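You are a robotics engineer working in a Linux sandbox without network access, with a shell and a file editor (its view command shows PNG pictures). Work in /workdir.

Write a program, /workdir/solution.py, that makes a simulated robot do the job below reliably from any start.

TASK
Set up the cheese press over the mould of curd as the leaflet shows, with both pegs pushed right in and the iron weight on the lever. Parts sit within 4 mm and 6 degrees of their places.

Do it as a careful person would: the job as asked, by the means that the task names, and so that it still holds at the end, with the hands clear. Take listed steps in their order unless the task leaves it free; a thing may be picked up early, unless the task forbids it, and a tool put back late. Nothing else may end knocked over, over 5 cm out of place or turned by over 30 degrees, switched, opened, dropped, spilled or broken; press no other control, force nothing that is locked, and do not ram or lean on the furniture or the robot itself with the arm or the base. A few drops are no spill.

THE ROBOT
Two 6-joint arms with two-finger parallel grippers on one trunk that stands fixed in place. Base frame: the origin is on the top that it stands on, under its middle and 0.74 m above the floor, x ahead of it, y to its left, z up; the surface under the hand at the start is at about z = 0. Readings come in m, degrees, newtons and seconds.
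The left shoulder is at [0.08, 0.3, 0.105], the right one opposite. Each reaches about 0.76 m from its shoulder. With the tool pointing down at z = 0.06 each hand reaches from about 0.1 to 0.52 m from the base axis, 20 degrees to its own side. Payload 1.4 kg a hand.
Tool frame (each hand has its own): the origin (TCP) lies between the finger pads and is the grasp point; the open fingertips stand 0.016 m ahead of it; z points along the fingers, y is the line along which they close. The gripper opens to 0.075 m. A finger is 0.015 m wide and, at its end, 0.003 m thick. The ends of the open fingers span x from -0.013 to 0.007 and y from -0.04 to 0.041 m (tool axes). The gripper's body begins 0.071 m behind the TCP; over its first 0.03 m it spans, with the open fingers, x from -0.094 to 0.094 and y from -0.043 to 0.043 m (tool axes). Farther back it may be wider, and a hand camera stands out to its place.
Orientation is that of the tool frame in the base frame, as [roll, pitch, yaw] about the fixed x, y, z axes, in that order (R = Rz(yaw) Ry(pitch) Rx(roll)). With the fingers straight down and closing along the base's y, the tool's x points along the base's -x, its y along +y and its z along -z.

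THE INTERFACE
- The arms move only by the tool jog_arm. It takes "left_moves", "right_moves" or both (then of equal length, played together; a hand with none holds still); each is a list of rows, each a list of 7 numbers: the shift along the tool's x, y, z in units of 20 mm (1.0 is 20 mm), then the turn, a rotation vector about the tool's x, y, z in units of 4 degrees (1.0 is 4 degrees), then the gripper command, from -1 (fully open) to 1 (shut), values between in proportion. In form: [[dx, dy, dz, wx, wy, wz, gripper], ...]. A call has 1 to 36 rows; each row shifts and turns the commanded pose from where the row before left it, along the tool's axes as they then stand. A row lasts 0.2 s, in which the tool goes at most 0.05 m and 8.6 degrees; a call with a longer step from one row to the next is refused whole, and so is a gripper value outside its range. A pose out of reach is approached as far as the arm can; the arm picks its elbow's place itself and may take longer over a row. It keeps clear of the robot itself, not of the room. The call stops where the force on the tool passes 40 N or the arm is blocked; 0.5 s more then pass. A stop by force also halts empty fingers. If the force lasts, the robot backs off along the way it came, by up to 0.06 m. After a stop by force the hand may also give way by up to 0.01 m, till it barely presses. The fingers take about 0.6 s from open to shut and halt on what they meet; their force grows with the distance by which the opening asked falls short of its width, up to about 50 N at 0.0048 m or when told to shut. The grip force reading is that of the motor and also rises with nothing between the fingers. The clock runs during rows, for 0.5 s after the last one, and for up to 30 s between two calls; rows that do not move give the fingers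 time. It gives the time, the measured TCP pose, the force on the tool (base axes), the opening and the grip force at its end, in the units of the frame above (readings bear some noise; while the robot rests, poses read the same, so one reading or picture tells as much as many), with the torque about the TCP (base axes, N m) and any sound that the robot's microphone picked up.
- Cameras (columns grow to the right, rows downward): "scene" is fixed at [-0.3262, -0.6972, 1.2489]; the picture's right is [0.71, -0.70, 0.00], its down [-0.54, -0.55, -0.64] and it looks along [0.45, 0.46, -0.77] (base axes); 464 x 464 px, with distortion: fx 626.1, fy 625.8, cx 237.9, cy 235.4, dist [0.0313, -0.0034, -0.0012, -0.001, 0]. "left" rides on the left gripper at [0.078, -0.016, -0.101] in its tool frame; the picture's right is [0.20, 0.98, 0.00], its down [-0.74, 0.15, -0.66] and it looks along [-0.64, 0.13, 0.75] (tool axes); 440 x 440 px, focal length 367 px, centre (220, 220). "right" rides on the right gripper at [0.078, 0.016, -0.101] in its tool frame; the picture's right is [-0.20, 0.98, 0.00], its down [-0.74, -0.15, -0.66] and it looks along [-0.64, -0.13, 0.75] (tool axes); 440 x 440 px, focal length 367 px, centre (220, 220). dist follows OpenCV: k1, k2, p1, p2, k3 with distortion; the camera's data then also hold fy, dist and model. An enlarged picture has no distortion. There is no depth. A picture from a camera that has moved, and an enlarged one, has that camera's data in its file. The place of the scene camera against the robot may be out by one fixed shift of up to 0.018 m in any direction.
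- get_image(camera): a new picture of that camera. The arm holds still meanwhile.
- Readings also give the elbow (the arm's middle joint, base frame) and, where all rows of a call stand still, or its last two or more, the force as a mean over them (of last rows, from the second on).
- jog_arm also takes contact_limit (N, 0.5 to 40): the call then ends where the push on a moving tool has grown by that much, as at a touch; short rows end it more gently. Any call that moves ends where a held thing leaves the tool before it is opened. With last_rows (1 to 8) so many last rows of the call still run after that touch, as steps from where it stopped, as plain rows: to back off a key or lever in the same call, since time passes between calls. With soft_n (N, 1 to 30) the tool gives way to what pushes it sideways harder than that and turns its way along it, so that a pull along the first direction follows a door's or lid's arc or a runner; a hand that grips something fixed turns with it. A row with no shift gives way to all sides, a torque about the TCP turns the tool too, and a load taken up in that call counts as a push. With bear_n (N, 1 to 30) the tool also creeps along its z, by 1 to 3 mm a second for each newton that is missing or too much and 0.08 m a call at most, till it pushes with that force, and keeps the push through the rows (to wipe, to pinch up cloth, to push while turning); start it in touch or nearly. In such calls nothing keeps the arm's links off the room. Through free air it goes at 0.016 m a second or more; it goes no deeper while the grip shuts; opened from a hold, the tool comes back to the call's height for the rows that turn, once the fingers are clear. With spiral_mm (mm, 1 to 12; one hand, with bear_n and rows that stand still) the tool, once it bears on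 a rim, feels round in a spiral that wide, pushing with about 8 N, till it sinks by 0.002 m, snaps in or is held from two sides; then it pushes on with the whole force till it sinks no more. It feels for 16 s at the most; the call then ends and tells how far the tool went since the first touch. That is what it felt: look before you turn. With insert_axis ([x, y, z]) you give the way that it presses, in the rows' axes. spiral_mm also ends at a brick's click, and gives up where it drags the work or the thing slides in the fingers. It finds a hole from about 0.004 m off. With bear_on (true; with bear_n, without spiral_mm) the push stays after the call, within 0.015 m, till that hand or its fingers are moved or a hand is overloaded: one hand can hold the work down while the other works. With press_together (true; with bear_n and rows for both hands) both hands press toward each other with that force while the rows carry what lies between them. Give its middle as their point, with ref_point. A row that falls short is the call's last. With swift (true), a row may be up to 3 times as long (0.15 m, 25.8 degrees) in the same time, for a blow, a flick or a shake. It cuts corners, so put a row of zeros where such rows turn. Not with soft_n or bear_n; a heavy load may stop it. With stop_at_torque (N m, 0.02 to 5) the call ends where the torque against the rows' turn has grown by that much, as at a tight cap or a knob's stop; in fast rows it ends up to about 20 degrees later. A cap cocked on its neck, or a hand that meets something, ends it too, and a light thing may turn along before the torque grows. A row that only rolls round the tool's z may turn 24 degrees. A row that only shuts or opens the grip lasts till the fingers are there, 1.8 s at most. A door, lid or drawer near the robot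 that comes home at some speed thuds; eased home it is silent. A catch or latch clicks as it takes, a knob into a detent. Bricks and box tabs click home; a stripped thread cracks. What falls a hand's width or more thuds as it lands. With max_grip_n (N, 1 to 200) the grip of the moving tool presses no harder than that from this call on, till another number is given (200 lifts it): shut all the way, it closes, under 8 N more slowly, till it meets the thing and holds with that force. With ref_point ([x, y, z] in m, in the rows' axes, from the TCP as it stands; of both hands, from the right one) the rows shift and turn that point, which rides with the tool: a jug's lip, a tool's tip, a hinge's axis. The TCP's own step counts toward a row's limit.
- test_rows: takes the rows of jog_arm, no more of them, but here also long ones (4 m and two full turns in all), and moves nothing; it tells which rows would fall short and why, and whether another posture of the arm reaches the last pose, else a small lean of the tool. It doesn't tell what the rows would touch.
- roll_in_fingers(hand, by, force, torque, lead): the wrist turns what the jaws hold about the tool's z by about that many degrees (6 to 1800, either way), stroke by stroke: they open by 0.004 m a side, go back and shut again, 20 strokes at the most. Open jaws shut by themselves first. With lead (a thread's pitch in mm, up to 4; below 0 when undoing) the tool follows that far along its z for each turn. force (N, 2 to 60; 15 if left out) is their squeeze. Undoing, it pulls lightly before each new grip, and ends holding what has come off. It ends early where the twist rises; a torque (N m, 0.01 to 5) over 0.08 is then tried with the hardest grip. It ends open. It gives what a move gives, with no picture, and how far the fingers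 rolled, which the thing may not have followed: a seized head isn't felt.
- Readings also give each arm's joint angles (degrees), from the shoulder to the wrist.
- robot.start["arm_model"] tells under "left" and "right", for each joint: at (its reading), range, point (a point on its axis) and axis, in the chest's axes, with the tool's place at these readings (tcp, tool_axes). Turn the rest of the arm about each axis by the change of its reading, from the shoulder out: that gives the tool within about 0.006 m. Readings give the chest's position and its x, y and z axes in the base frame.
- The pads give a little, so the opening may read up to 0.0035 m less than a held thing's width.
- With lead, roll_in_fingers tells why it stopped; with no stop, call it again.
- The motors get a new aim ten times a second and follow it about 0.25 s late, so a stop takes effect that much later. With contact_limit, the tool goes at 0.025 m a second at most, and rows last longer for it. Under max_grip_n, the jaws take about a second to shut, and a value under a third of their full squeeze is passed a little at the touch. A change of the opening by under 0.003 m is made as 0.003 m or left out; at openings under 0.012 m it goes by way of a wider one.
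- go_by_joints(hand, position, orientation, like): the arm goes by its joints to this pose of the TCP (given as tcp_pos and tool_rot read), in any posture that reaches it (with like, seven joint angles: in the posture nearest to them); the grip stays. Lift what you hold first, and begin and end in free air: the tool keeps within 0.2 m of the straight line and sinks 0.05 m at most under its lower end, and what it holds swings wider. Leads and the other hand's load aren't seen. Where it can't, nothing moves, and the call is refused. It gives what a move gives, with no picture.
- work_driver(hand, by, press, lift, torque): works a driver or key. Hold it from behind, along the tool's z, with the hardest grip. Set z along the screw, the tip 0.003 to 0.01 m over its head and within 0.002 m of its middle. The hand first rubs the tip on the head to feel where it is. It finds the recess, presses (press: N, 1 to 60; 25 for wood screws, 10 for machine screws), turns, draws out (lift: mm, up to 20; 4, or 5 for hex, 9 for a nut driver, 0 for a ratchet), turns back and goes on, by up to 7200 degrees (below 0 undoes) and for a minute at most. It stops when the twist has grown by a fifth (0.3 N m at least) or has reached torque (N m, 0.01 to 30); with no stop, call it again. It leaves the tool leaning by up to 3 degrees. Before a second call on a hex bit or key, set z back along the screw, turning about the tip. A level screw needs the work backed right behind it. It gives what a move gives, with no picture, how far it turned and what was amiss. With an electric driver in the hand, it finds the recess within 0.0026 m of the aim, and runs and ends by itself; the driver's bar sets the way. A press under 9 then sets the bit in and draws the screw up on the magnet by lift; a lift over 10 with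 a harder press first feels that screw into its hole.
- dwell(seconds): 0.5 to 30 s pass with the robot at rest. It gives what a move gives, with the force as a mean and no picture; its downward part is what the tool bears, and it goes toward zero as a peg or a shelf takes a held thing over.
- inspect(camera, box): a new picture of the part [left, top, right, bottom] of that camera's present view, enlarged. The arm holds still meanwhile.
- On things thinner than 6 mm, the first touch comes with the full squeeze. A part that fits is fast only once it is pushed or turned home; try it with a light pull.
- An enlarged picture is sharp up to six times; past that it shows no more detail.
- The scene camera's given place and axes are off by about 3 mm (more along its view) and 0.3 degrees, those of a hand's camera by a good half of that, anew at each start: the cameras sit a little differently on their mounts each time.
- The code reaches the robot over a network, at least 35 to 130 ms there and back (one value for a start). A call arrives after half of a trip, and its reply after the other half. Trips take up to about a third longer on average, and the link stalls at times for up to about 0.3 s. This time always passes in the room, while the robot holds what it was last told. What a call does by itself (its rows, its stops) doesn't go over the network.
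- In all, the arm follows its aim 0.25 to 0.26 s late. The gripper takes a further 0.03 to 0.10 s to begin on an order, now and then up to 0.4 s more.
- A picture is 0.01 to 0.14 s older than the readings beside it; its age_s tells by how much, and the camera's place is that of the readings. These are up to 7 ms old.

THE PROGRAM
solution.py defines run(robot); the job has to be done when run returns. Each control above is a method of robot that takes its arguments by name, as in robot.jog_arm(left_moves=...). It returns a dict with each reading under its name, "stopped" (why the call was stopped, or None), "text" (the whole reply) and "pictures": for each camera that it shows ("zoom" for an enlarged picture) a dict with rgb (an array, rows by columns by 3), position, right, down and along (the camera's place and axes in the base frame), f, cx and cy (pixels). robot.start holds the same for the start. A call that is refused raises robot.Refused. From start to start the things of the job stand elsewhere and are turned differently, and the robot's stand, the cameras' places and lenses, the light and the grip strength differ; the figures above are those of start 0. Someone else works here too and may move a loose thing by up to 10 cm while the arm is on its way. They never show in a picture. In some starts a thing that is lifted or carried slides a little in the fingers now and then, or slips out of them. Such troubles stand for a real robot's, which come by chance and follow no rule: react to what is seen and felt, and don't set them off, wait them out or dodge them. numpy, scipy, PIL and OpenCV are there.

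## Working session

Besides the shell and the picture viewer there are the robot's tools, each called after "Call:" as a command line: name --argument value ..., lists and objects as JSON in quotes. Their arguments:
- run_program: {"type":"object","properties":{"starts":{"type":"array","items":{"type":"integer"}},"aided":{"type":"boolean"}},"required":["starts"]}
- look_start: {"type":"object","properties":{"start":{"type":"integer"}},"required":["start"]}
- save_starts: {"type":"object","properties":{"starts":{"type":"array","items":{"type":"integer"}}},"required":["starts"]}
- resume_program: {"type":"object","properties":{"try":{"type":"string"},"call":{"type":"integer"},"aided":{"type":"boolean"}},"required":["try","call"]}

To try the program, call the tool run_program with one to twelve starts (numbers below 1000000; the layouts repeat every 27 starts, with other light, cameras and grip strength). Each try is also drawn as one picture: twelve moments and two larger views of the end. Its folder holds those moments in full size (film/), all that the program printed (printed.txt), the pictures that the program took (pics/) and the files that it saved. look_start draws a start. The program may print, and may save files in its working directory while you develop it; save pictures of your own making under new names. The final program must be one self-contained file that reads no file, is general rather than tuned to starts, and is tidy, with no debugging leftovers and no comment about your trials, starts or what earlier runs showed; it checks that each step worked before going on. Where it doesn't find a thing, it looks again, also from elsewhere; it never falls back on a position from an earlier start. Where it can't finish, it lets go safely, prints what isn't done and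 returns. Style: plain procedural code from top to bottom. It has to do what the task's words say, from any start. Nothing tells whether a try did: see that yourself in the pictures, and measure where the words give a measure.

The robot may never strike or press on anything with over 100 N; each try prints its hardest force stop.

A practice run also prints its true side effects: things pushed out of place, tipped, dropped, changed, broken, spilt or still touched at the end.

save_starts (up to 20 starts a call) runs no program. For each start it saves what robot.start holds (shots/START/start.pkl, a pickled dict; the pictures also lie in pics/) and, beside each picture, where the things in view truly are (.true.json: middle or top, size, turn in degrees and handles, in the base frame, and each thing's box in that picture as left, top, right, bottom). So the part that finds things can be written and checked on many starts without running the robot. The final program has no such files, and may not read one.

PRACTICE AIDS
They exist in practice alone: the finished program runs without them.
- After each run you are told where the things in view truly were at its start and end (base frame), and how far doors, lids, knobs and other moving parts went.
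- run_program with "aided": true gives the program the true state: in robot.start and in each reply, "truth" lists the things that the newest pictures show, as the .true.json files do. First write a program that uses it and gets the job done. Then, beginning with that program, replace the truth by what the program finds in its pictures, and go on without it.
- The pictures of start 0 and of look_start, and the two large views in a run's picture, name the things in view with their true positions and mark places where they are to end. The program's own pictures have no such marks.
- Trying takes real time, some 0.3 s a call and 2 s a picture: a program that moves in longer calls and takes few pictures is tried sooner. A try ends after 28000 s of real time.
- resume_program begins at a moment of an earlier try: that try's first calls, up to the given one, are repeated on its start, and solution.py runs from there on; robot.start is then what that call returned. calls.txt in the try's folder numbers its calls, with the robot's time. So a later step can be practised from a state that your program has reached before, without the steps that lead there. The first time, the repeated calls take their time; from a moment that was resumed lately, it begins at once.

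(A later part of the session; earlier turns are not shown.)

```bash
cd /workdir; cat src/p1_geometry.py src/p2_shapes.py
```

```text
import itertools

import cv2
import numpy as np
from scipy import ndimage
from scipy.spatial.transform import Rotation

MM = 0.001
DEG = np.pi / 180
UP = np.array([0.0, 0.0, 1.0])
HANDS = ("left", "right")
OTHER = {"left": "right", "right": "left"}


# ---------------------------------------------------------------- poses

def pose(turn=np.eye(3), place=(0, 0, 0)):
    T = np.eye(4)
    T[:3, :3], T[:3, 3] = turn, place
    return T


def shift(x=0.0, y=0.0, z=0.0):
    return pose(place=(x, y, z))


def spin(axis, angle):
    """Turns about axis 0, 1 or 2, for one angle or an array of them."""
    i, j = (axis + 1) % 3, (axis + 2) % 3
    T = np.zeros(np.shape(angle) + (4, 4))
    T[..., axis, axis] = T[..., 3, 3] = 1
    T[..., i, i] = T[..., j, j] = np.cos(angle)
    T[..., j, i] = np.sin(angle)
    T[..., i, j] = -T[..., j, i]
    return T


def inverse(T):
    back = np.array(T)
    back[..., :3, :3] = np.swapaxes(T[..., :3, :3], -1, -2)
    back[..., :3, 3:] = -back[..., :3, :3] @ T[..., :3, 3:]
    return back


def moved(T, by):
    """The pose or poses T, shifted along the room's axes."""
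    return T + np.insert(by, 3, 0, -1)[..., None] * [0, 0, 0, 1]


def apply(T, points):
    return np.asarray(points) @ T[:3, :3].T + T[:3, 3]


def unit(v):
    v = np.asarray(v, float)
    return v / np.maximum(np.linalg.norm(v, axis=-1, keepdims=True), 1e-12)


def axes(z, y, place=(0, 0, 0)):
    """The frame with this z axis and its y axis nearest to the given one."""
    z = unit(z)
    y = unit(y - z * np.dot(y, z))
    return pose(np.stack([np.cross(y, z), y, z], 1), place)


def from_twist(t):
    return pose(Rotation.from_rotvec(t[3:]).as_matrix(), t[:3])


def to_twist(T):
    return np.r_[T[:3, 3], Rotation.from_matrix(T[:3, :3]).as_rotvec()]


def adjoint(T):
    A = np.kron(np.eye(2), T[:3, :3])
    A[:3, 3:] = np.cross(T[:3, 3], T[:3, :3].T).T
    return A


def gap(A, B):
    """The distance and the angle between two poses."""
    t = to_twist(inverse(A) @ B)
    return np.linalg.norm(t[:3]), np.linalg.norm(t[3:])


def between(A, B, share):
    return A @ from_twist(share * to_twist(inverse(A) @ B))


# ---------------------------------------------------------------- the arms

SIDE = {"left": 1.0, "right": -1.0}
UPPER_ARM, FOREARM, WRIST = 0.264, 0.25225, 0.074
CRANK = 13.76 * DEG
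TOOL = np.array([0.044, 0.0, 0.1663])
LOW = np.array([-148, -88, 24, -88, 2, -118]) * DEG
HIGH = np.array([173, 118, 175, 88, 178, 118]) * DEG
OPEN = 0.075
STIFFNESS = np.array([80, 80, 80, 10, 10, 10])
FRICTION = np.array([0.17, 0.28, 0.4, 0.3, 0.4, 0.33]) * DEG


def shoulder(hand):
    return np.array([0.06, 0.3 * SIDE[hand], 0.105])


def links(hand, q):
    """The frames of the six links and of the tool, for one posture or many."""
    s = SIDE[hand]
    q = np.moveaxis(np.asarray(q), -1, 0)
    steps = (shift(*shoulder(hand)) @ spin(2, -s * q[0]),
             shift(x=0.02) @ spin(1, q[1]),
             shift(z=UPPER_ARM) @ spin(1, q[2]),
             shift(-FOREARM * np.sin(CRANK), 0, FOREARM * np.cos(CRANK)) @ spin(1, q[3]),
             shift(z=WRIST) @ spin(0, -s * (q[4] - np.pi / 2)),
             spin(2, -s * q[5]),
             shift(*TOOL))
    return list(itertools.accumulate(steps, np.matmul))


def tool_pose(hand, q):
    return links(hand, q)[-1]


def joints_for(hand, T):
    """Joint angles for one tool pose or many; NaN where it is out of reach."""
    s = SIDE[hand]
    x, y, z = np.moveaxis(T[..., :3, 3] - T[..., :3, :3] @ TOOL - shoulder(hand), -1, 0)
    bearing = np.arctan2(y, x)
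    L = spin(2, -bearing) @ T
    pitch = (np.arctan2(L[..., 0, 2], L[..., 2, 2]) + 1.0) % (2 * np.pi) - 1.0
    L = spin(1, -pitch) @ L
    swing = np.arctan2(-L[..., 1, 2], L[..., 2, 2])
    L = spin(0, -swing) @ L
    roll = np.arctan2(L[..., 1, 0], L[..., 0, 0])
    out = np.hypot(x, y) - 0.02 - WRIST * np.sin(pitch)
    up = z - WRIST * np.cos(pitch)
    c = (out ** 2 + up ** 2 - UPPER_ARM ** 2 - FOREARM ** 2) / (2 * UPPER_ARM * FOREARM)
    bend = np.arccos(np.where((abs(c) <= 1) & (np.hypot(x, y) > 0.05), c, np.nan))
    lean = np.arctan2(out, up) - np.arctan2(FOREARM * np.sin(bend), UPPER_ARM + FOREARM * c)
    elbow = bend + CRANK
    return np.stack([-s * bearing, lean, elbow, pitch - lean - elbow,
                     np.pi / 2 - s * swing, -s * roll], -1)


def joint_lines(hand, frames):
    """The directions of the six joints' axes and a point on each."""
    s = SIDE[hand]
    ways = [sign * F[..., :3, axis] for F, axis, sign in
            zip(frames, (2, 1, 1, 1, 0, 2), (-s, 1, 1, 1, -s, -s))]
    return np.stack(ways, -2), np.stack([F[..., :3, 3] for F in frames[:6]], -2)


def torques(hand, frames, point, force):
    """The joint torques of a force (room axes) at a point (tool axes)."""
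    ways, pivots = joint_lines(hand, frames)
    at = frames[-1][..., :3, :] @ np.r_[point, 1]
    return (np.cross(at[..., None, :] - pivots, force) * ways).sum(-1)


def joint_room(q):
    """How far the joints are from their nearest end."""
    return np.nan_to_num(np.minimum(q - LOW, HIGH - q).min(-1), nan=-1.0)


# ---------------------------------------------------------------- convex solids

def loft(rings, stuff=None, cuts=(), at=np.eye(4), smooth=False):
    """A convex solid through a stack of outlines, less the solids in cuts."""
    V = apply(at, np.array(rings, float) * MM)
    nxt = np.roll(V, -1, 1)
    sides = unit(np.cross(nxt[1:] - V[:-1], V[1:] - nxt[:-1]))
    caps = unit(np.cross(V[[0, -1]], nxt[[0, -1]]).sum(1)) * [[-1], [1]]
    normals = np.vstack([sides.reshape(-1, 3), caps])
    anchors = np.vstack([V[:-1].reshape(-1, 3), V[[0, -1], 0]])
    faces = np.concatenate([np.broadcast_to(caps[0], V[:1].shape), sides,
                            np.broadcast_to(caps[1], V[:1].shape)])
    around = np.stack([V, nxt, faces[:-1], faces[1:]], 2).reshape(-1, 4, 3)
    along = np.stack([V[:-1], V[1:], np.roll(sides, 1, 1), sides], 2).reshape(-1, 4, 3)
    own = np.reshape(rings, (-1, 3)) * MM
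    low, high = own.min(0), own.max(0)
    frame = at @ shift(*(low + high) / 2)
    return {"normals": normals, "offsets": (normals * anchors).sum(1), "stuff": stuff,
            "edges": np.vstack([around, along]), "cuts": cuts, "corners": V.reshape(-1, 3),
            "frame": frame, "middle": frame[:3, 3], "half": (high - low) / 2, "round": smooth}


def block(x, y, levels, *rest, **more):
    """A stack of rectangles (z, length, width) about (x, y); all in mm."""
    signs = ((-1, -1), (1, -1), (1, 1), (-1, 1))
    return loft([[(x + i * a / 2, y + j * b / 2, z) for i, j in signs] for z, a, b in levels],
                *rest, **more)


def box(x, y, z0, z1, length, width, *rest, **more):
    return block(x, y, [(z0, length, width), (z1, length, width)], *rest, **more)


def lathe(x, y, levels, *rest, **more):
    """A stack of circles (z, diameter) about (x, y); all in mm."""
    count = 40 if levels[0][1] > 40 else 16
    turn = np.arange(count) * 2 * np.pi / count
    scale = 1 / (1 + np.cos(np.pi / count))
    return loft([[(x + d * scale * np.cos(a), y + d * scale * np.sin(a), z) for a in turn]
                 for z, d in levels], *rest, smooth=True, **more)


def bore(x, z, length, diameter):
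    """A round hole along y."""
    return lathe(0, 0, [(-length / 2, diameter), (length / 2, diameter)],
                 at=shift(x * MM, 0, z * MM) @ spin(0, -np.pi / 2))


def crossing(solid, origin, rays):
    """Where rays from one origin enter and leave a convex solid."""
    slope = rays @ solid["normals"].T
    slope[abs(slope) < 1e-12] = 1e-12
    t = (solid["offsets"] - solid["normals"] @ origin) / slope
    return np.where(slope < 0, t, -np.inf).max(1), np.where(slope > 0, t, np.inf).min(1)


def first_hit(solid, origin, rays):
    enter, leave = crossing(solid, origin, rays)
    for cut in solid["cuts"]:
        a, b = crossing(cut, origin, rays)
        enter = np.where((a < enter + 1e-5) & (b > enter), b, enter)
    return np.where((enter < leave - 1e-5) & (leave > 0), np.maximum(enter, 0), np.inf)
# ---------------------------------------------------------------- the things, in mm

def post_solids(stuff, slot, drilled):
    low = [bore(0, 14.5, 23.7, 8.8)] if drilled else []
    high = [bore(0, 215.6, 29.8, 8.8)] if drilled else []
    tines = [block(0, y, [(slot, 23.7, 8.4), (234.2, 23.7, 8.4), (238, 19, 3.6)], stuff, high)
             for y in (-10.7, 10.7)]
    return [block(0, 0, [(0, 14.8, 18.7), (3.8, 19.8, 23.7), (29.7, 19.8, 23.7)], stuff, low),
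            box(0, 0, 29.7, 148.4, 29.3, 35.5, stuff),
            box(0, 0, 148.4, slot, 23.7, 29.8, stuff)] + tines


def peg_solids(stuff, length):
    return [lathe(0, 0, [(-23, 14.4), (-20, 17.8), (-3, 17.8), (0, 14.4)], stuff),
            lathe(0, 0, [(0, 8), (length - 8, 8), (length, 2)], "brass")]


def cup_solids(stuff, levels, floor, inside):
    return [lathe(0, 0, levels, stuff, [lathe(0, 0, [(floor, inside), (levels[-1][0], inside)])])]


def pairs(a, b):
    return list(itertools.product((-a, a), (-b, b)))


SHAPES = {
    "base": [box(0, 0, 16, 46, 340, 112, "wood",
                 [box(x, 0, 16, 46, 20, 24) for x in (-130, 20)] + [bore(-130, 31, 112, 8.8)])]
    + [box(x, 0, 0, 16, 24, 132, "wood") for x in (-158, 158)]
    + [lathe(x - 55, y, [(46, 7.8), (50, 7.8), (53, 4)], "brass") for x, y in pairs(40.4, 40.4)],
    "dish": cup_solids("steel", [(0, 100), (2, 104), (18, 104)], 4, 96.7),
    "mould": cup_solids("white", [(0, 83), (72, 83)], 48, 75.5),
    "follower": [lathe(0, 0, [(0, 67), (4, 73), (15, 73)], "pale"),
                 lathe(0, 0, [(15, 29.4), (38, 29.4)], "pale")],
    "drilled post": post_solids("dark", 205.3, True),
    "plain post": post_solids("wood", 199, False),
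    "long peg": peg_solids("red", 81),
    "rail": [box(0, 0, 0, 15.7, 204, 48, "wood",
                 [box(x, 0, 0, 15.7, 25, 31) for x in (-75, 75)] + [box(0, 0, 0, 15.7, 19, 19)])],
    "ram": [block(0, 0, [(0, 14, 14), (3.5, 18, 18), (82.5, 18, 18), (86, 14, 14)], "pale")],
    "lever": [box(0, 0, 11.3, 33, 313.6, 12, "wood", [bore(-132.2, 22.5, 12, 8.8)]),
              box(-150.8, 0, -0.5, 11.3, 12, 12, "wood"),
              lathe(139, 0, [(33, 36), (36, 36)], "brass"),
              lathe(139, 0, [(36, 7.9), (59, 7.9), (63, 2)], "brass")],
    "short peg": peg_solids("blue", 39),
    "weight": cup_solids("iron", [(0, 50), (33, 50)], 0, 13),
    "rack": [box(0, 0, 0, 34.3, 190, 50, "pale",
                 [box(70, 0, 4, 34.3, 20, 20)] + [box(x, 0, 4, 34.3, 22, 26) for x in (0, -70)])],
    "peg block": [box(0, 0, 0, 44.3, 99.6, 89.6, "pale")],
    "cradle": [box(0, 0, 0, 3, 240, 36, "pale")]
    + [box(x, y, 3, 26.2, 20, 11, "pale") for x, y in pairs(110, 12.6)],
    "leaflet": [block(0, 0, [(0, 420, 193), (265, 420, 2)], "paper")],
}


def cup_outline(floor, height, diameter):
    wall = [box(diameter / 2 - 2, 0, 0, height, 4, diameter / 5, at=spin(2, a))
            for a in np.arange(16) * np.pi / 8]
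    return [lathe(0, 0, [(0, diameter), (floor, diameter)])] + wall


OUTLINES = dict(SHAPES, dish=cup_outline(4, 18, 104), mould=cup_outline(48, 72, 83),
                leaflet=[box(0, 0, 53 * k, 53 * k + 53, 420, 193 - 38 * k) for k in range(5)])
CORNERS = {name: np.vstack([s["corners"] for s in solids]) for name, solids in SHAPES.items()}
MIDDLE = {name: (c.min(0) + c.max(0)) / 2 for name, c in CORNERS.items()}
UPRIGHT = ("dish", "mould", "follower", "weight")
ROUND = UPRIGHT + ("long peg", "short peg")
```

```bash
cd /workdir; cat src/p3_paths.py src/p4_fitting.py
```

```text
# ---------------------------------------------------------------- keeping clear

def row_of_balls(a, b, count):
    return np.linspace(a, b, count) * MM


FINGER_BALLS = np.array([(0, 1.5, 12, 4), (2, 3, 2, 5), (-9, 3, 1, 5), (1, 4, -10, 6),
                         (-12, 4, -11, 7), (-23, 4, -13, 6), (-1, 6, -24, 8), (-18, 6, -25, 9),
                         (-36, 6, -27, 8), (-4, 10, -42, 12), (-28, 10, -42, 12),
                         (-52, 10, -44, 12), (-4, 11, -60, 13), (-30, 11, -60, 13),
                         (-58, 11, -58, 13), (-82, 11, -58, 14)]) * MM
LINK_BALLS = {1: row_of_balls((0, 0, 40, 45), (0, 0, 264, 50), 6),
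              2: row_of_balls((-55, 0, 10, 45), (-60, 0, 245, 42), 7),
              3: np.array([(-40, 0, 35, 42), (-62, 0, 74, 40), (0, 0, 45, 38)]) * MM}
TRUNK_BALLS = np.vstack([row_of_balls((0, 0, 30, 60), (-150, 0, 520, 40), 9),
                         row_of_balls((-150, 0, 580, 40), (-100, 0, 800, 80), 4)])
WALL = 0.73
LEVERS = np.array([0.5, 0.5, 0.4, 0.3, 0.25, 0.15])


def hand_balls(hand, opening):
    """Balls (x, y, z, radius) that fill the gripper, in the tool's frame; fingers first."""
    finger = FINGER_BALLS + [0, opening / 2, 0, 0]
    body = [(x, y, -70, 15) for x in (-80, -56, -32, -8) for y in (-30, 0, 30)]
    camera = [(85, -17 * SIDE[hand], -109, 20), (-84, 0, -92, 16)]
    return np.vstack([np.stack([finger, finger * [1, -1, 1, 1]], 1).reshape(-1, 4),
                      np.array(body + camera) * MM,
                      row_of_balls((-44, 0, -95, 32), (-44, 0, -170, 34), 4),
                      row_of_balls((0, -6 * SIDE[hand], -112, 10),
                                   (60, -14 * SIDE[hand], -112, 10), 4)])


# The nearer to the fingertips, the less room a ball of the hand needs at a grasp.
NIMBLE = np.repeat([4.0, 2.0, 1.0], [6, 12, 36])


def part_balls(name):
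    balls = []
    for solid in SHAPES[name]:
        half = solid["half"]
        radius = np.clip(half.min(), 0.004, 0.018 if solid["round"] else 0.012)
        grid = np.array(list(itertools.product(*[
            np.linspace(-h, h, int(np.ceil(h / radius / 0.9)) + 1)
            for h in np.maximum(half - radius, 0)])))
        if solid["round"] and half[0] > radius:
            reach = np.maximum(np.hypot(grid[:, 0], grid[:, 1]), half[0] - radius)
            grid[:, :2] *= ((half[0] - radius) / reach)[:, None]
        balls.append(np.c_[grid + solid["middle"], np.full(len(grid), radius)])
    return np.vstack(balls)


def placed(frames, balls):
    centres = balls[..., :3] @ np.swapaxes(frames[..., :3, :3], -1, -2) + frames[..., None, :3, 3]
    return np.concatenate([centres, np.broadcast_to(balls[..., 3:], centres[..., :1].shape)], -1)


def arm_balls(frames):
    return np.concatenate([placed(frames[k], LINK_BALLS[k]) for k in LINK_BALLS], -2)


def stand_balls(hand):
    y = 300 * SIDE[hand]
    return row_of_balls((60, y, 20, 52), (70, y, 105, 52), 3)


def obstacles(things):
    """Boxes and upright cylinders round the solids of the (name, pose) pairs."""
    solids = [(solid, T) for name, T in things for solid in OUTLINES[name]]
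    frames = [inverse(T @ solid["frame"])[:3] for solid, T in solids]
    return frames, [solid["half"] for solid, _ in solids], [solid["round"] for solid, _ in solids]


def room_to_things(balls, boxes, nimble=1.0):
    """The least distance from each set of balls to the obstacles, up to 0.1 m."""
    least = np.full(len(balls), 0.1)
    low = (balls[..., :3] - balls[..., 3:]).min(1)
    high = (balls[..., :3] + balls[..., 3:]).max(1)
    for frame, half, is_round in zip(*boxes):
        middle, extent = -frame[:, :3].T @ frame[:, 3], abs(frame[:, :3].T) @ half
        apart = np.maximum(low - middle - extent, middle - extent - high).max(1)
        near = apart < np.minimum(least, 0.06)
        if near.any():
            p = abs(balls[near, :, :3] @ frame[:, :3].T + frame[:, 3])
            if is_round:
                p[..., 0], p[..., 1] = np.hypot(p[..., 0], p[..., 1]), 0
            p = np.maximum(p - half, 0)
            distance = np.sqrt(np.einsum("ijk,ijk->ij", p, p)) - balls[near, :, 3]
            least[near] = np.minimum(least[near], (distance * nimble).min(1))
    return least


def room_between(a, b):
    """The least distance between two sets of balls."""
    square = ((a[..., :3] ** 2).sum(-1)[..., None] + (b[..., :3] ** 2).sum(-1)[..., None, :]
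              - 2 * a[..., :3] @ np.swapaxes(b[..., :3], -1, -2))
    return (np.sqrt(abs(square)) - a[..., 3:] - b[..., None, :, 3]).min((-1, -2))


def body_balls(w, hand, q):
    """The balls of an arm, its hand and what it holds."""
    T, frames = arm_pose(w, hand, q)
    return np.concatenate([arm_balls(frames), placed(T, laden_balls(w, hand))], -2)


def laden_balls(w, hand):
    balls, name = hand_balls(hand, w["opening"][hand]), w["held"][hand]
    if name and w["frames"][name][0] == hand:
        return np.vstack([balls, placed(w["frames"][name][1], part_balls(name))])
    return balls


def space_for(w, hand, *but, alone=False):
    """What a hand has to keep clear of; alone leaves out the other arm."""
    other = OTHER[hand]
    robot = [TRUNK_BALLS, stand_balls(other)]
    if not alone:
        robot.append(body_balls(w, other, w["q"][other]))
    return {"w": w, "hand": hand, "balls": laden_balls(w, hand), "robot": np.vstack(robot),
            "boxes": obstacles(things(w, w["held"][hand], *but)), "nimble": 1.0}


def room(space, q):
    """The free distance round the arm, its hand and its load, for many postures."""
    w, hand = space["w"], space["hand"]
    T, frames = arm_pose(w, hand, np.nan_to_num(q))
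    arm, tool = arm_balls(frames), placed(T @ w["frames"][hand][1], space["balls"])
    robot = np.minimum.reduce([room_between(tool, space["robot"]) - 0.005,
                               room_between(arm[:, 2:], space["robot"]) - 0.005,
                               room_between(tool, stand_balls(hand)),
                               room_between(tool, arm[:, :9])])
    floor = ((tool[..., 2] - tool[..., 3]) * space["nimble"]).min(1)
    wall = WALL - (tool[..., 0] + tool[..., 3]).max(1)
    arm_floor = (arm[:, 2:, 2] - arm[:, 2:, 3]).min(1)
    return np.minimum.reduce([room_to_things(tool, space["boxes"], space["nimble"]), robot, floor,
                              wall, arm_floor, room_to_things(arm, space["boxes"]) - 0.005])


def fine_steps(a, b, step):
    count = int(np.linalg.norm((b - a) * LEVERS) / step) + 2
    return np.linspace(a, b, count)


def find_path(space, start, goal, wanted, upright=None):
    """A list of postures from start to goal that keeps clear, or None."""
    hand, rng = space["hand"], space["w"]["rng"]
    ends = np.array([start, goal])
    at_ends = room(space, ends)

    def passable(a, b):
        q = fine_steps(a, b, 0.018)
        away = np.linalg.norm((q[:, None] - ends) * LEVERS, axis=2)
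        need = np.minimum(wanted, (at_ends - 0.002 + 0.2 * away).min(1))
        T = tool_pose(hand, q)
        good = abs(np.nan_to_num(joints_for(hand, T), nan=9) - q).max(1) < 0.01
        if upright is not None:
            good &= (T[:, :3, :3] @ upright)[:, 2] > np.cos(20 * DEG)
        return good.all() and (room(space, q) >= need).all()

    def sample(attempt):
        if attempt % 4 == 3 and upright is None:
            return rng.uniform(LOW, HIGH) * [0.7, 0.8, 1, 1, 1, 1]
        tree = trees[rng.integers(2)]
        q = tree[rng.integers(len(tree))][0]
        toward = ends[rng.integers(2)] - q
        q = q + rng.uniform() ** 2 * toward + rng.normal(0, 0.25 * rng.uniform(), 6)
        T = moved(tool_pose(hand, q), rng.uniform(0, 0.15) * UP)
        if upright is not None:
            T[:3, :3] = Rotation.from_rotvec(np.cross(T[:3, :3] @ upright, UP)).as_matrix() @ T[:3, :3]
        higher = joints_for(hand, T)
        return q if np.isnan(higher).any() else higher

    path = [start, goal] if passable(start, goal) else None
    trees = [[(start, None)], [(goal, None)]]
    for attempt in range(0 if path else 400):
        q = np.clip(sample(attempt), LOW + 0.06, HIGH - 0.06)
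        if room(space, q[None])[0] < wanted / 2:
            continue
        joined = []
        for tree in trees:
            nodes = np.array([node for node, _ in tree])
            for k in np.argsort(np.linalg.norm((nodes - q) * LEVERS, axis=1))[:2]:
                if passable(nodes[k], q):
                    tree.append((q, tree[k]))
                    joined.append(tree[-1])
                    break
        if len(joined) == 2:
            halves = [[], []]
            for half, node in zip(halves, joined):
                while node:
                    half.append(node[0])
                    node = node[1]
            path = halves[0][::-1] + halves[1][1:]
            break
    for _ in range(12 if path and len(path) > 2 else 0):
        i, j = sorted(rng.choice(len(path), 2, replace=False))
        if j > i + 1 and passable(path[i], path[j]):
            path = path[:i + 1] + path[j:]
    return path
# ---------------------------------------------------------------- fitting shapes to pictures

WARMTH = {"wood": 2, "dark": 2, "pale": 2, "brass": 3, "red": 2, "blue": -2}
LIGHTNESS = {"white": 1, "paper": 1, "iron": -1, "table": 0}


def all_edges(solids):
    """Rows of (start, end, normal, normal), and which of them belong to holes."""
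    cuts = {id(cut): cut for solid in solids for cut in solid["cuts"]}
    edges = [solid["edges"] for solid in solids] + [cut["edges"] for cut in cuts.values()]
    hollow = np.repeat(np.arange(len(edges)) >= len(solids), [len(e) for e in edges])
    return np.vstack(edges), hollow


def make_view(picture):
    rgb = picture["rgb"].astype(np.float32)
    log = np.log(cv2.GaussianBlur(rgb, (0, 0), 0.8) + 12)
    return {"rgb": cv2.GaussianBlur(rgb, (0, 0), 0.6), "f": picture["f"], "size": len(rgb),
            "centre": np.array([picture["cx"], picture["cy"]]) - 0.5, "maps": {},
            "tones": np.dstack([log.mean(2), log[..., 0] - log[..., 2], log[..., 0] - log[..., 1]])}


def pixels(view, points):
    return points[..., :2] / np.maximum(points[..., 2:], 1e-3) * view["f"] + view["centre"]


def rays_through(view, uv):
    return np.c_[(uv - view["centre"]) / view["f"], np.ones(len(uv))]


def in_frame(view, uv, border=3):
    return ((uv > border) & (uv < view["size"] - 1 - border)).all(-1)


def cast(scenery, rays):
    """Depth, stuff and name of what each ray from the camera meets first."""
    depth = np.full(len(rays), 9.0)
    stuff = np.full(len(rays), "", object)
    owner = np.full(len(rays), "", object)
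    ways = unit(rays)
    for name, solids, T in scenery:
        back = inverse(T)
        for solid in solids:
            middle = apply(T, solid["middle"])
            aside = middle @ middle - np.maximum(ways @ middle, 0) ** 2
            near = np.flatnonzero(aside < solid["half"] @ solid["half"])
            if len(near):
                t = first_hit(solid, back[:3, 3], rays[near] @ T[:3, :3])
                hit = t < depth[near]
                depth[near[hit]], stuff[near[hit]], owner[near[hit]] = t[hit], solid["stuff"], name
    return depth, stuff, owner


def edge_marks(view, name, T, others, count, anywhere=False):
    """Points on the edges of a part that the camera can see, with the contrast due there."""
    edges, hollow = EDGES[name]
    sight = inverse(T)[:3, 3] - edges[:, :2].mean(1)
    facing = np.einsum("ijk,ik->ij", edges[:, 2:], sight) > 0
    sharp = (edges[:, 2] * edges[:, 3]).sum(1) < 0.9
    use = np.where(hollow, sharp, (facing[:, 0] != facing[:, 1]) | (sharp & facing[:, 0]))
    ends = apply(T, edges[:, :2])
    use &= ends[..., 2].max(1) > 0.03
    length = use * view["f"] / np.maximum(ends[..., 2].mean(1), 0.05) * np.linalg.norm(
        np.cross(ends[:, 1] - ends[:, 0], unit(ends.mean(1))), axis=1)
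    total = np.r_[0, np.cumsum(length)]
    stations = np.arange(0.7, total[-1], 1.5)
    index = np.searchsorted(total, stations) - 1
    share = (stations - total[index]) / length[index]
    X = ends[index, 0] + share[:, None] * (ends[index, 1] - ends[index, 0])
    keep = np.flatnonzero((X[:, 2] > 0.03) & (anywhere | in_frame(view, pixels(view, X))))
    stride = len(keep) // (2 * count) + 1
    keep = keep[::stride]
    index, share, X = index[keep], share[keep], X[keep]
    uv = pixels(view, X)
    tangent = unit(pixels(view, X + 1e-4 * unit(ends[index, 1] - ends[index, 0])) - uv)
    normal = tangent[:, ::-1] * [1, -1]
    rays = rays_through(view, np.vstack([uv - normal, uv, uv + normal]))
    depth, stuff, owner = (a.reshape(3, -1) for a in cast(others + [(name, SHAPES[name], T)], rays))
    bend = abs(X[:, 2] / depth[0] + X[:, 2] / depth[2] - 2) * view["f"]
    mine = owner[::2] == name
    seen = (depth[1] > X[:, 2] - 0.001) & mine.any(0) & (bend > 0.05)
    seen &= (mine | (depth[::2] > X[:, 2] - 0.004)).all(0)
    warm = np.array([WARMTH.get(b, 0) - WARMTH.get(a, 0) for a, b in stuff[::2].T])
    light = np.array([LIGHTNESS.get(b, np.nan) - LIGHTNESS.get(a, np.nan) for a, b in stuff[::2].T])
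    kind = np.where(abs(warm) > 1, 1, np.where(abs(light) > 0, 2, 0))
    flip = np.where(kind == 1, warm < 0, (kind == 2) & (light < 0))
    marks = {"X": X, "normal": np.where(flip[:, None], -normal, normal), "kind": kind,
             "index": index, "share": share,  # DEV
             "outline": mine[0] != mine[1], "length": np.full(len(X), 1.5 * stride),
             "outward": np.where(flip, -1, 1) * (mine[0] * 1 - mine[1])}
    return {key: value[seen] for key, value in marks.items()}


def edge_maps(view, blur):
    """Edge directions as complex pictures: any edge, toward warm, toward light."""
    if 0 not in view["maps"]:
        tones = view["tones"]
        g = (cv2.Sobel(tones, -1, 1, 0) + 1j * cv2.Sobel(tones, -1, 0, 1)) / 8
        power = abs(g[..., 0]) ** 2 + 0.5 * abs(g[..., 1]) ** 2
        maps = [(g[..., 0] ** 2 + 0.5 * g[..., 1] ** 2) / (power + 0.035 ** 2),
                g[..., 1] / np.hypot(abs(g[..., 1]), 0.07),
                g[..., 0] / np.hypot(abs(g[..., 0]), 0.07)]
        view["maps"][0] = np.array(maps, np.complex64)
    if blur not in view["maps"]:
        maps = view["maps"][0].view(np.float32).reshape(3, view["size"], -1, 2)
        maps = np.array([cv2.GaussianBlur(m, (0, 0), blur) for m in maps]).view(np.complex64)[..., 0]
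        maps *= np.hypot(1, 0.7 * blur)
        maps[:, [0, -1]] = maps[:, :, [0, -1]] = 0
        view["maps"][blur] = maps
    return view["maps"][blur]


def edge_support(view, marks, uv, blur):
    """How well the picture's edges agree with marks that fall at uv (sets, marks, 2)."""
    way = marks["normal"] @ [1, -1j]
    way = np.where(marks["kind"] == 0, way ** 2 * np.where(marks["outline"], 1, 0.6), way)
    u, v = np.moveaxis(np.clip(uv + 0.5, 0, view["size"] - 1).astype(int), -1, 0)
    return np.minimum((edge_maps(view, blur)[marks["kind"], v, u] * way).real, 1).mean(-1)


def pixel_motion(view, T, X):
    """How the pixels of points X move with a small twist of the part at T."""
    local = apply(inverse(T), X)
    motion = np.concatenate([np.broadcast_to(np.eye(3), (len(X), 3, 3)),
                             np.cross(np.eye(3), local[:, None])], 1) @ T[:3, :3].T
    slope = X[:, None, :2] / X[:, None, 2:]
    return (motion[..., :2] - slope * motion[..., 2:]) * view["f"] / X[:, None, 2:]


def coarse_twists(view, marks, T, root, rng):
    """The likeliest twists (in units of root's columns) that lay the marks on edges."""
    motion = np.einsum("nik,ij->jnk", pixel_motion(view, T, marks["X"]), root).reshape(6, -1)
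    basis, reach, _ = np.linalg.svd(motion, full_matrices=False)
    reach = reach / np.sqrt(len(marks["X"]))
    uv = pixels(view, marks["X"])
    blurs = [b for b in (12, 8, 5, 3, 2, 1.2) if b < max(reach[0] / 2.5, 1.3)][-5:]
    z = rng.normal(size=(2500 if len(blurs) > 1 else 500, 6)) * np.where(reach > blurs[0] / 2, 1.3, 0)
    z[0] = 0
    for step, blur in enumerate(np.repeat(blurs, 2)):
        moved = uv + (z @ basis.T @ motion).reshape(len(z), -1, 2)
        score = edge_support(view, marks, moved, blur) - 0.006 * (z ** 2).sum(1)
        order = np.argsort(-score)[:40]
        best = z[order]
        jitter = np.minimum(0.6, (0.8 if step % 2 else 1.2) * blur / np.maximum(reach, 1e-6))
        z = np.vstack([best, best[(rng.random(600) ** 2 * 40).astype(int)]
                       + rng.normal(size=(600, 6)) * jitter * rng.random((600, 1))])
    apart = np.linalg.norm((best - best[0]) * reach, axis=1) > 3
    return np.vstack([best[:1], best[apart][:1]]) @ basis.T


def edge_offsets(view, marks, span):
    """The offsets and strengths of the picture's edges across each mark."""
    steps = np.arange(-span - 2, span + 2.1, 0.5)
    normal = marks["normal"][:, None, None]
    uv = (pixels(view, marks["X"])[:, None, None] + steps[:, None, None] * normal
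          + np.array([-1.3, 0, 1.3])[:, None] * normal[..., ::-1] * [1, -1]).astype(np.float32)
    rgb, tones = (cv2.remap(view[key], uv.reshape(len(uv), -1, 2), None, cv2.INTER_CUBIC,
                            borderMode=cv2.BORDER_REPLICATE).reshape(len(uv), -1, 3, 3).mean(2)
                  for key in ("rgb", "tones"))
    slope = np.linalg.norm(rgb[:, 2:] - rgb[:, :-2], axis=2)
    before, here, after = slope[:, 2:-4], slope[:, 3:-3], slope[:, 4:-2]
    peak = (here >= before) & (here > after)
    offset = steps[4:-4] + 0.25 * (after - before) / np.maximum(2 * here - before - after, 1e-6)
    step = tones[:, 7:-1] - tones[:, 1:-7]
    plain = np.hypot(step[..., 0], 0.7 * step[..., 1])
    kind = marks["kind"][:, None]
    size = np.where(kind == 1, np.maximum(step[..., 1] + 0.25 * abs(step[..., 0]), 0),
                    np.where(kind == 2, np.maximum(step[..., 0], 0), plain))
    strength = size ** 2 / (size ** 2 + np.where(kind == 0, 0.09, 0.16) ** 2)
    return np.where(peak, offset, 0), strength * peak


def settle(view, name, prior, root, z, others):
    """Refines a twist from the prior pose till the part's edges lie on the picture's."""
    for span, widths in ((5, (2.5, 1.8, 1.3)), (3, (1.2, 0.9, 0.8))):
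        T = prior @ from_twist(root @ z[:6])
        marks = edge_marks(view, name, T, others, 260)
        if len(marks["X"]) < 12:
            return None
        scale = np.clip(0.0004 * view["f"] / marks["X"][:, 2].mean(), 1, 2)
        offset, strength = edge_offsets(view, marks, round(span * scale))
        rows = np.einsum("nik,nk->ni", pixel_motion(view, T, marks["X"]), marks["normal"])
        swell = marks["outward"] * np.hypot(0.3, 0.0002 * view["f"] / marks["X"][:, 2])
        A, start = np.c_[rows @ root, swell], np.r_[z[:6], 0]
        z = start
        noise = np.hypot(0.35, 0.00015 * view["f"] / marks["X"][:, 2])
        noise *= np.sqrt(max(len(A) / 25, 1))
        for width in np.repeat(widths, 2) * scale:
            miss = offset - (A @ (z - start))[:, None]
            match = strength / (1 + (miss / width) ** 2) ** 2
            found = offset[np.arange(len(A)), match.argmax(1)]
            match = match.max(1)
            weight = match * np.where(marks["outline"], 1, 0.7) / noise ** 2
            z = np.linalg.solve(A.T * weight @ A + np.eye(7), A.T * weight @ (found + A @ start))
    worth = np.where(marks["outline"], 1, 0.4)
    return {"pose": prior @ from_twist(root @ z[:6]), "surprise": np.linalg.norm(z),
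            "middle": apply(inverse(T), marks["X"].mean(0)), "swell": swell * np.sqrt(weight),
            "quality": match @ worth / worth.sum(), "length": marks["length"].sum(),
            "count": match.sum(),  # DEV
            "marks": marks, "found": found, "weight": weight, "about": T, "match": match,  # DEV
            "rows": rows * np.sqrt(weight)[:, None],
            "values": (found + A @ start) * np.sqrt(weight)}


def fit_part(view, name, prior, spread, others, rng):
    """Fits a part near its prior pose in the camera's frame; None if too little shows."""
    values, vectors = np.linalg.eigh(spread)
    root = vectors * np.sqrt(np.maximum(values, 1e-14))
    marks = edge_marks(view, name, prior, others, 110)
    if len(marks["X"]) < 12:
        return None
    fits = [settle(view, name, prior, root, z, others)
            for z in coarse_twists(view, marks, prior, root, rng)]
    return max((f for f in fits if f), key=lambda f: f["quality"] - 0.004 * f["surprise"] ** 2,
               default=None)


def finger_solids(opening):
    levels = [(-61, -96, 24), (-47, -96, 24), (-38, -62, 19), (-15, -33, 9), (17, -6, 4)]
    solids = []
    for side in (1, -1):
        rings = [[(x, -0.5 * side, z), (8, -0.5 * side, z), (8, y * side, z), (x, y * side, z)][::side]
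                 for z, x, y in levels]
        solids += [loft(rings[k:k + 2], "robot", at=shift(y=side * opening / 2)) for k in range(4)]
    return solids


HAND_SOLIDS = [box(-43, 0, -84, -56, 106, 126, "robot"), box(-44, 0, -200, -84, 64, 64, "robot")]
LINK_SOLIDS = {0: [box(10, 0, -105, 45, 100, 90, "robot")], 1: [box(0, 0, 0, 305, 85, 95, "robot")],
               2: [box(-55, 0, -35, 285, 85, 85, "robot")], 3: [box(-30, 0, -30, 112, 140, 85, "robot")]}
STALK = [box(45, 0, -128, -94, 120, 60, "robot")]
TRUNK = [box(0, 0, 0, 110, 110, 110, "robot"),
         box(0, 0, 60, 590, 60, 60, "robot", at=spin(1, -0.29)),
         box(-120, 0, 540, 800, 170, 150, "robot")]
TABLE = [box(330, 0, -30, -0.3, 900, 2000, "table")]
EDGES = {name: all_edges(solids) for name, solids in SHAPES.items()}
# The dish's walls mirror what is round them: only its rim shows reliably.
EDGES["dish"] = tuple(part[EDGES["dish"][0][:, :2, 2].min(1) > 0.017] for part in EDGES["dish"])
```

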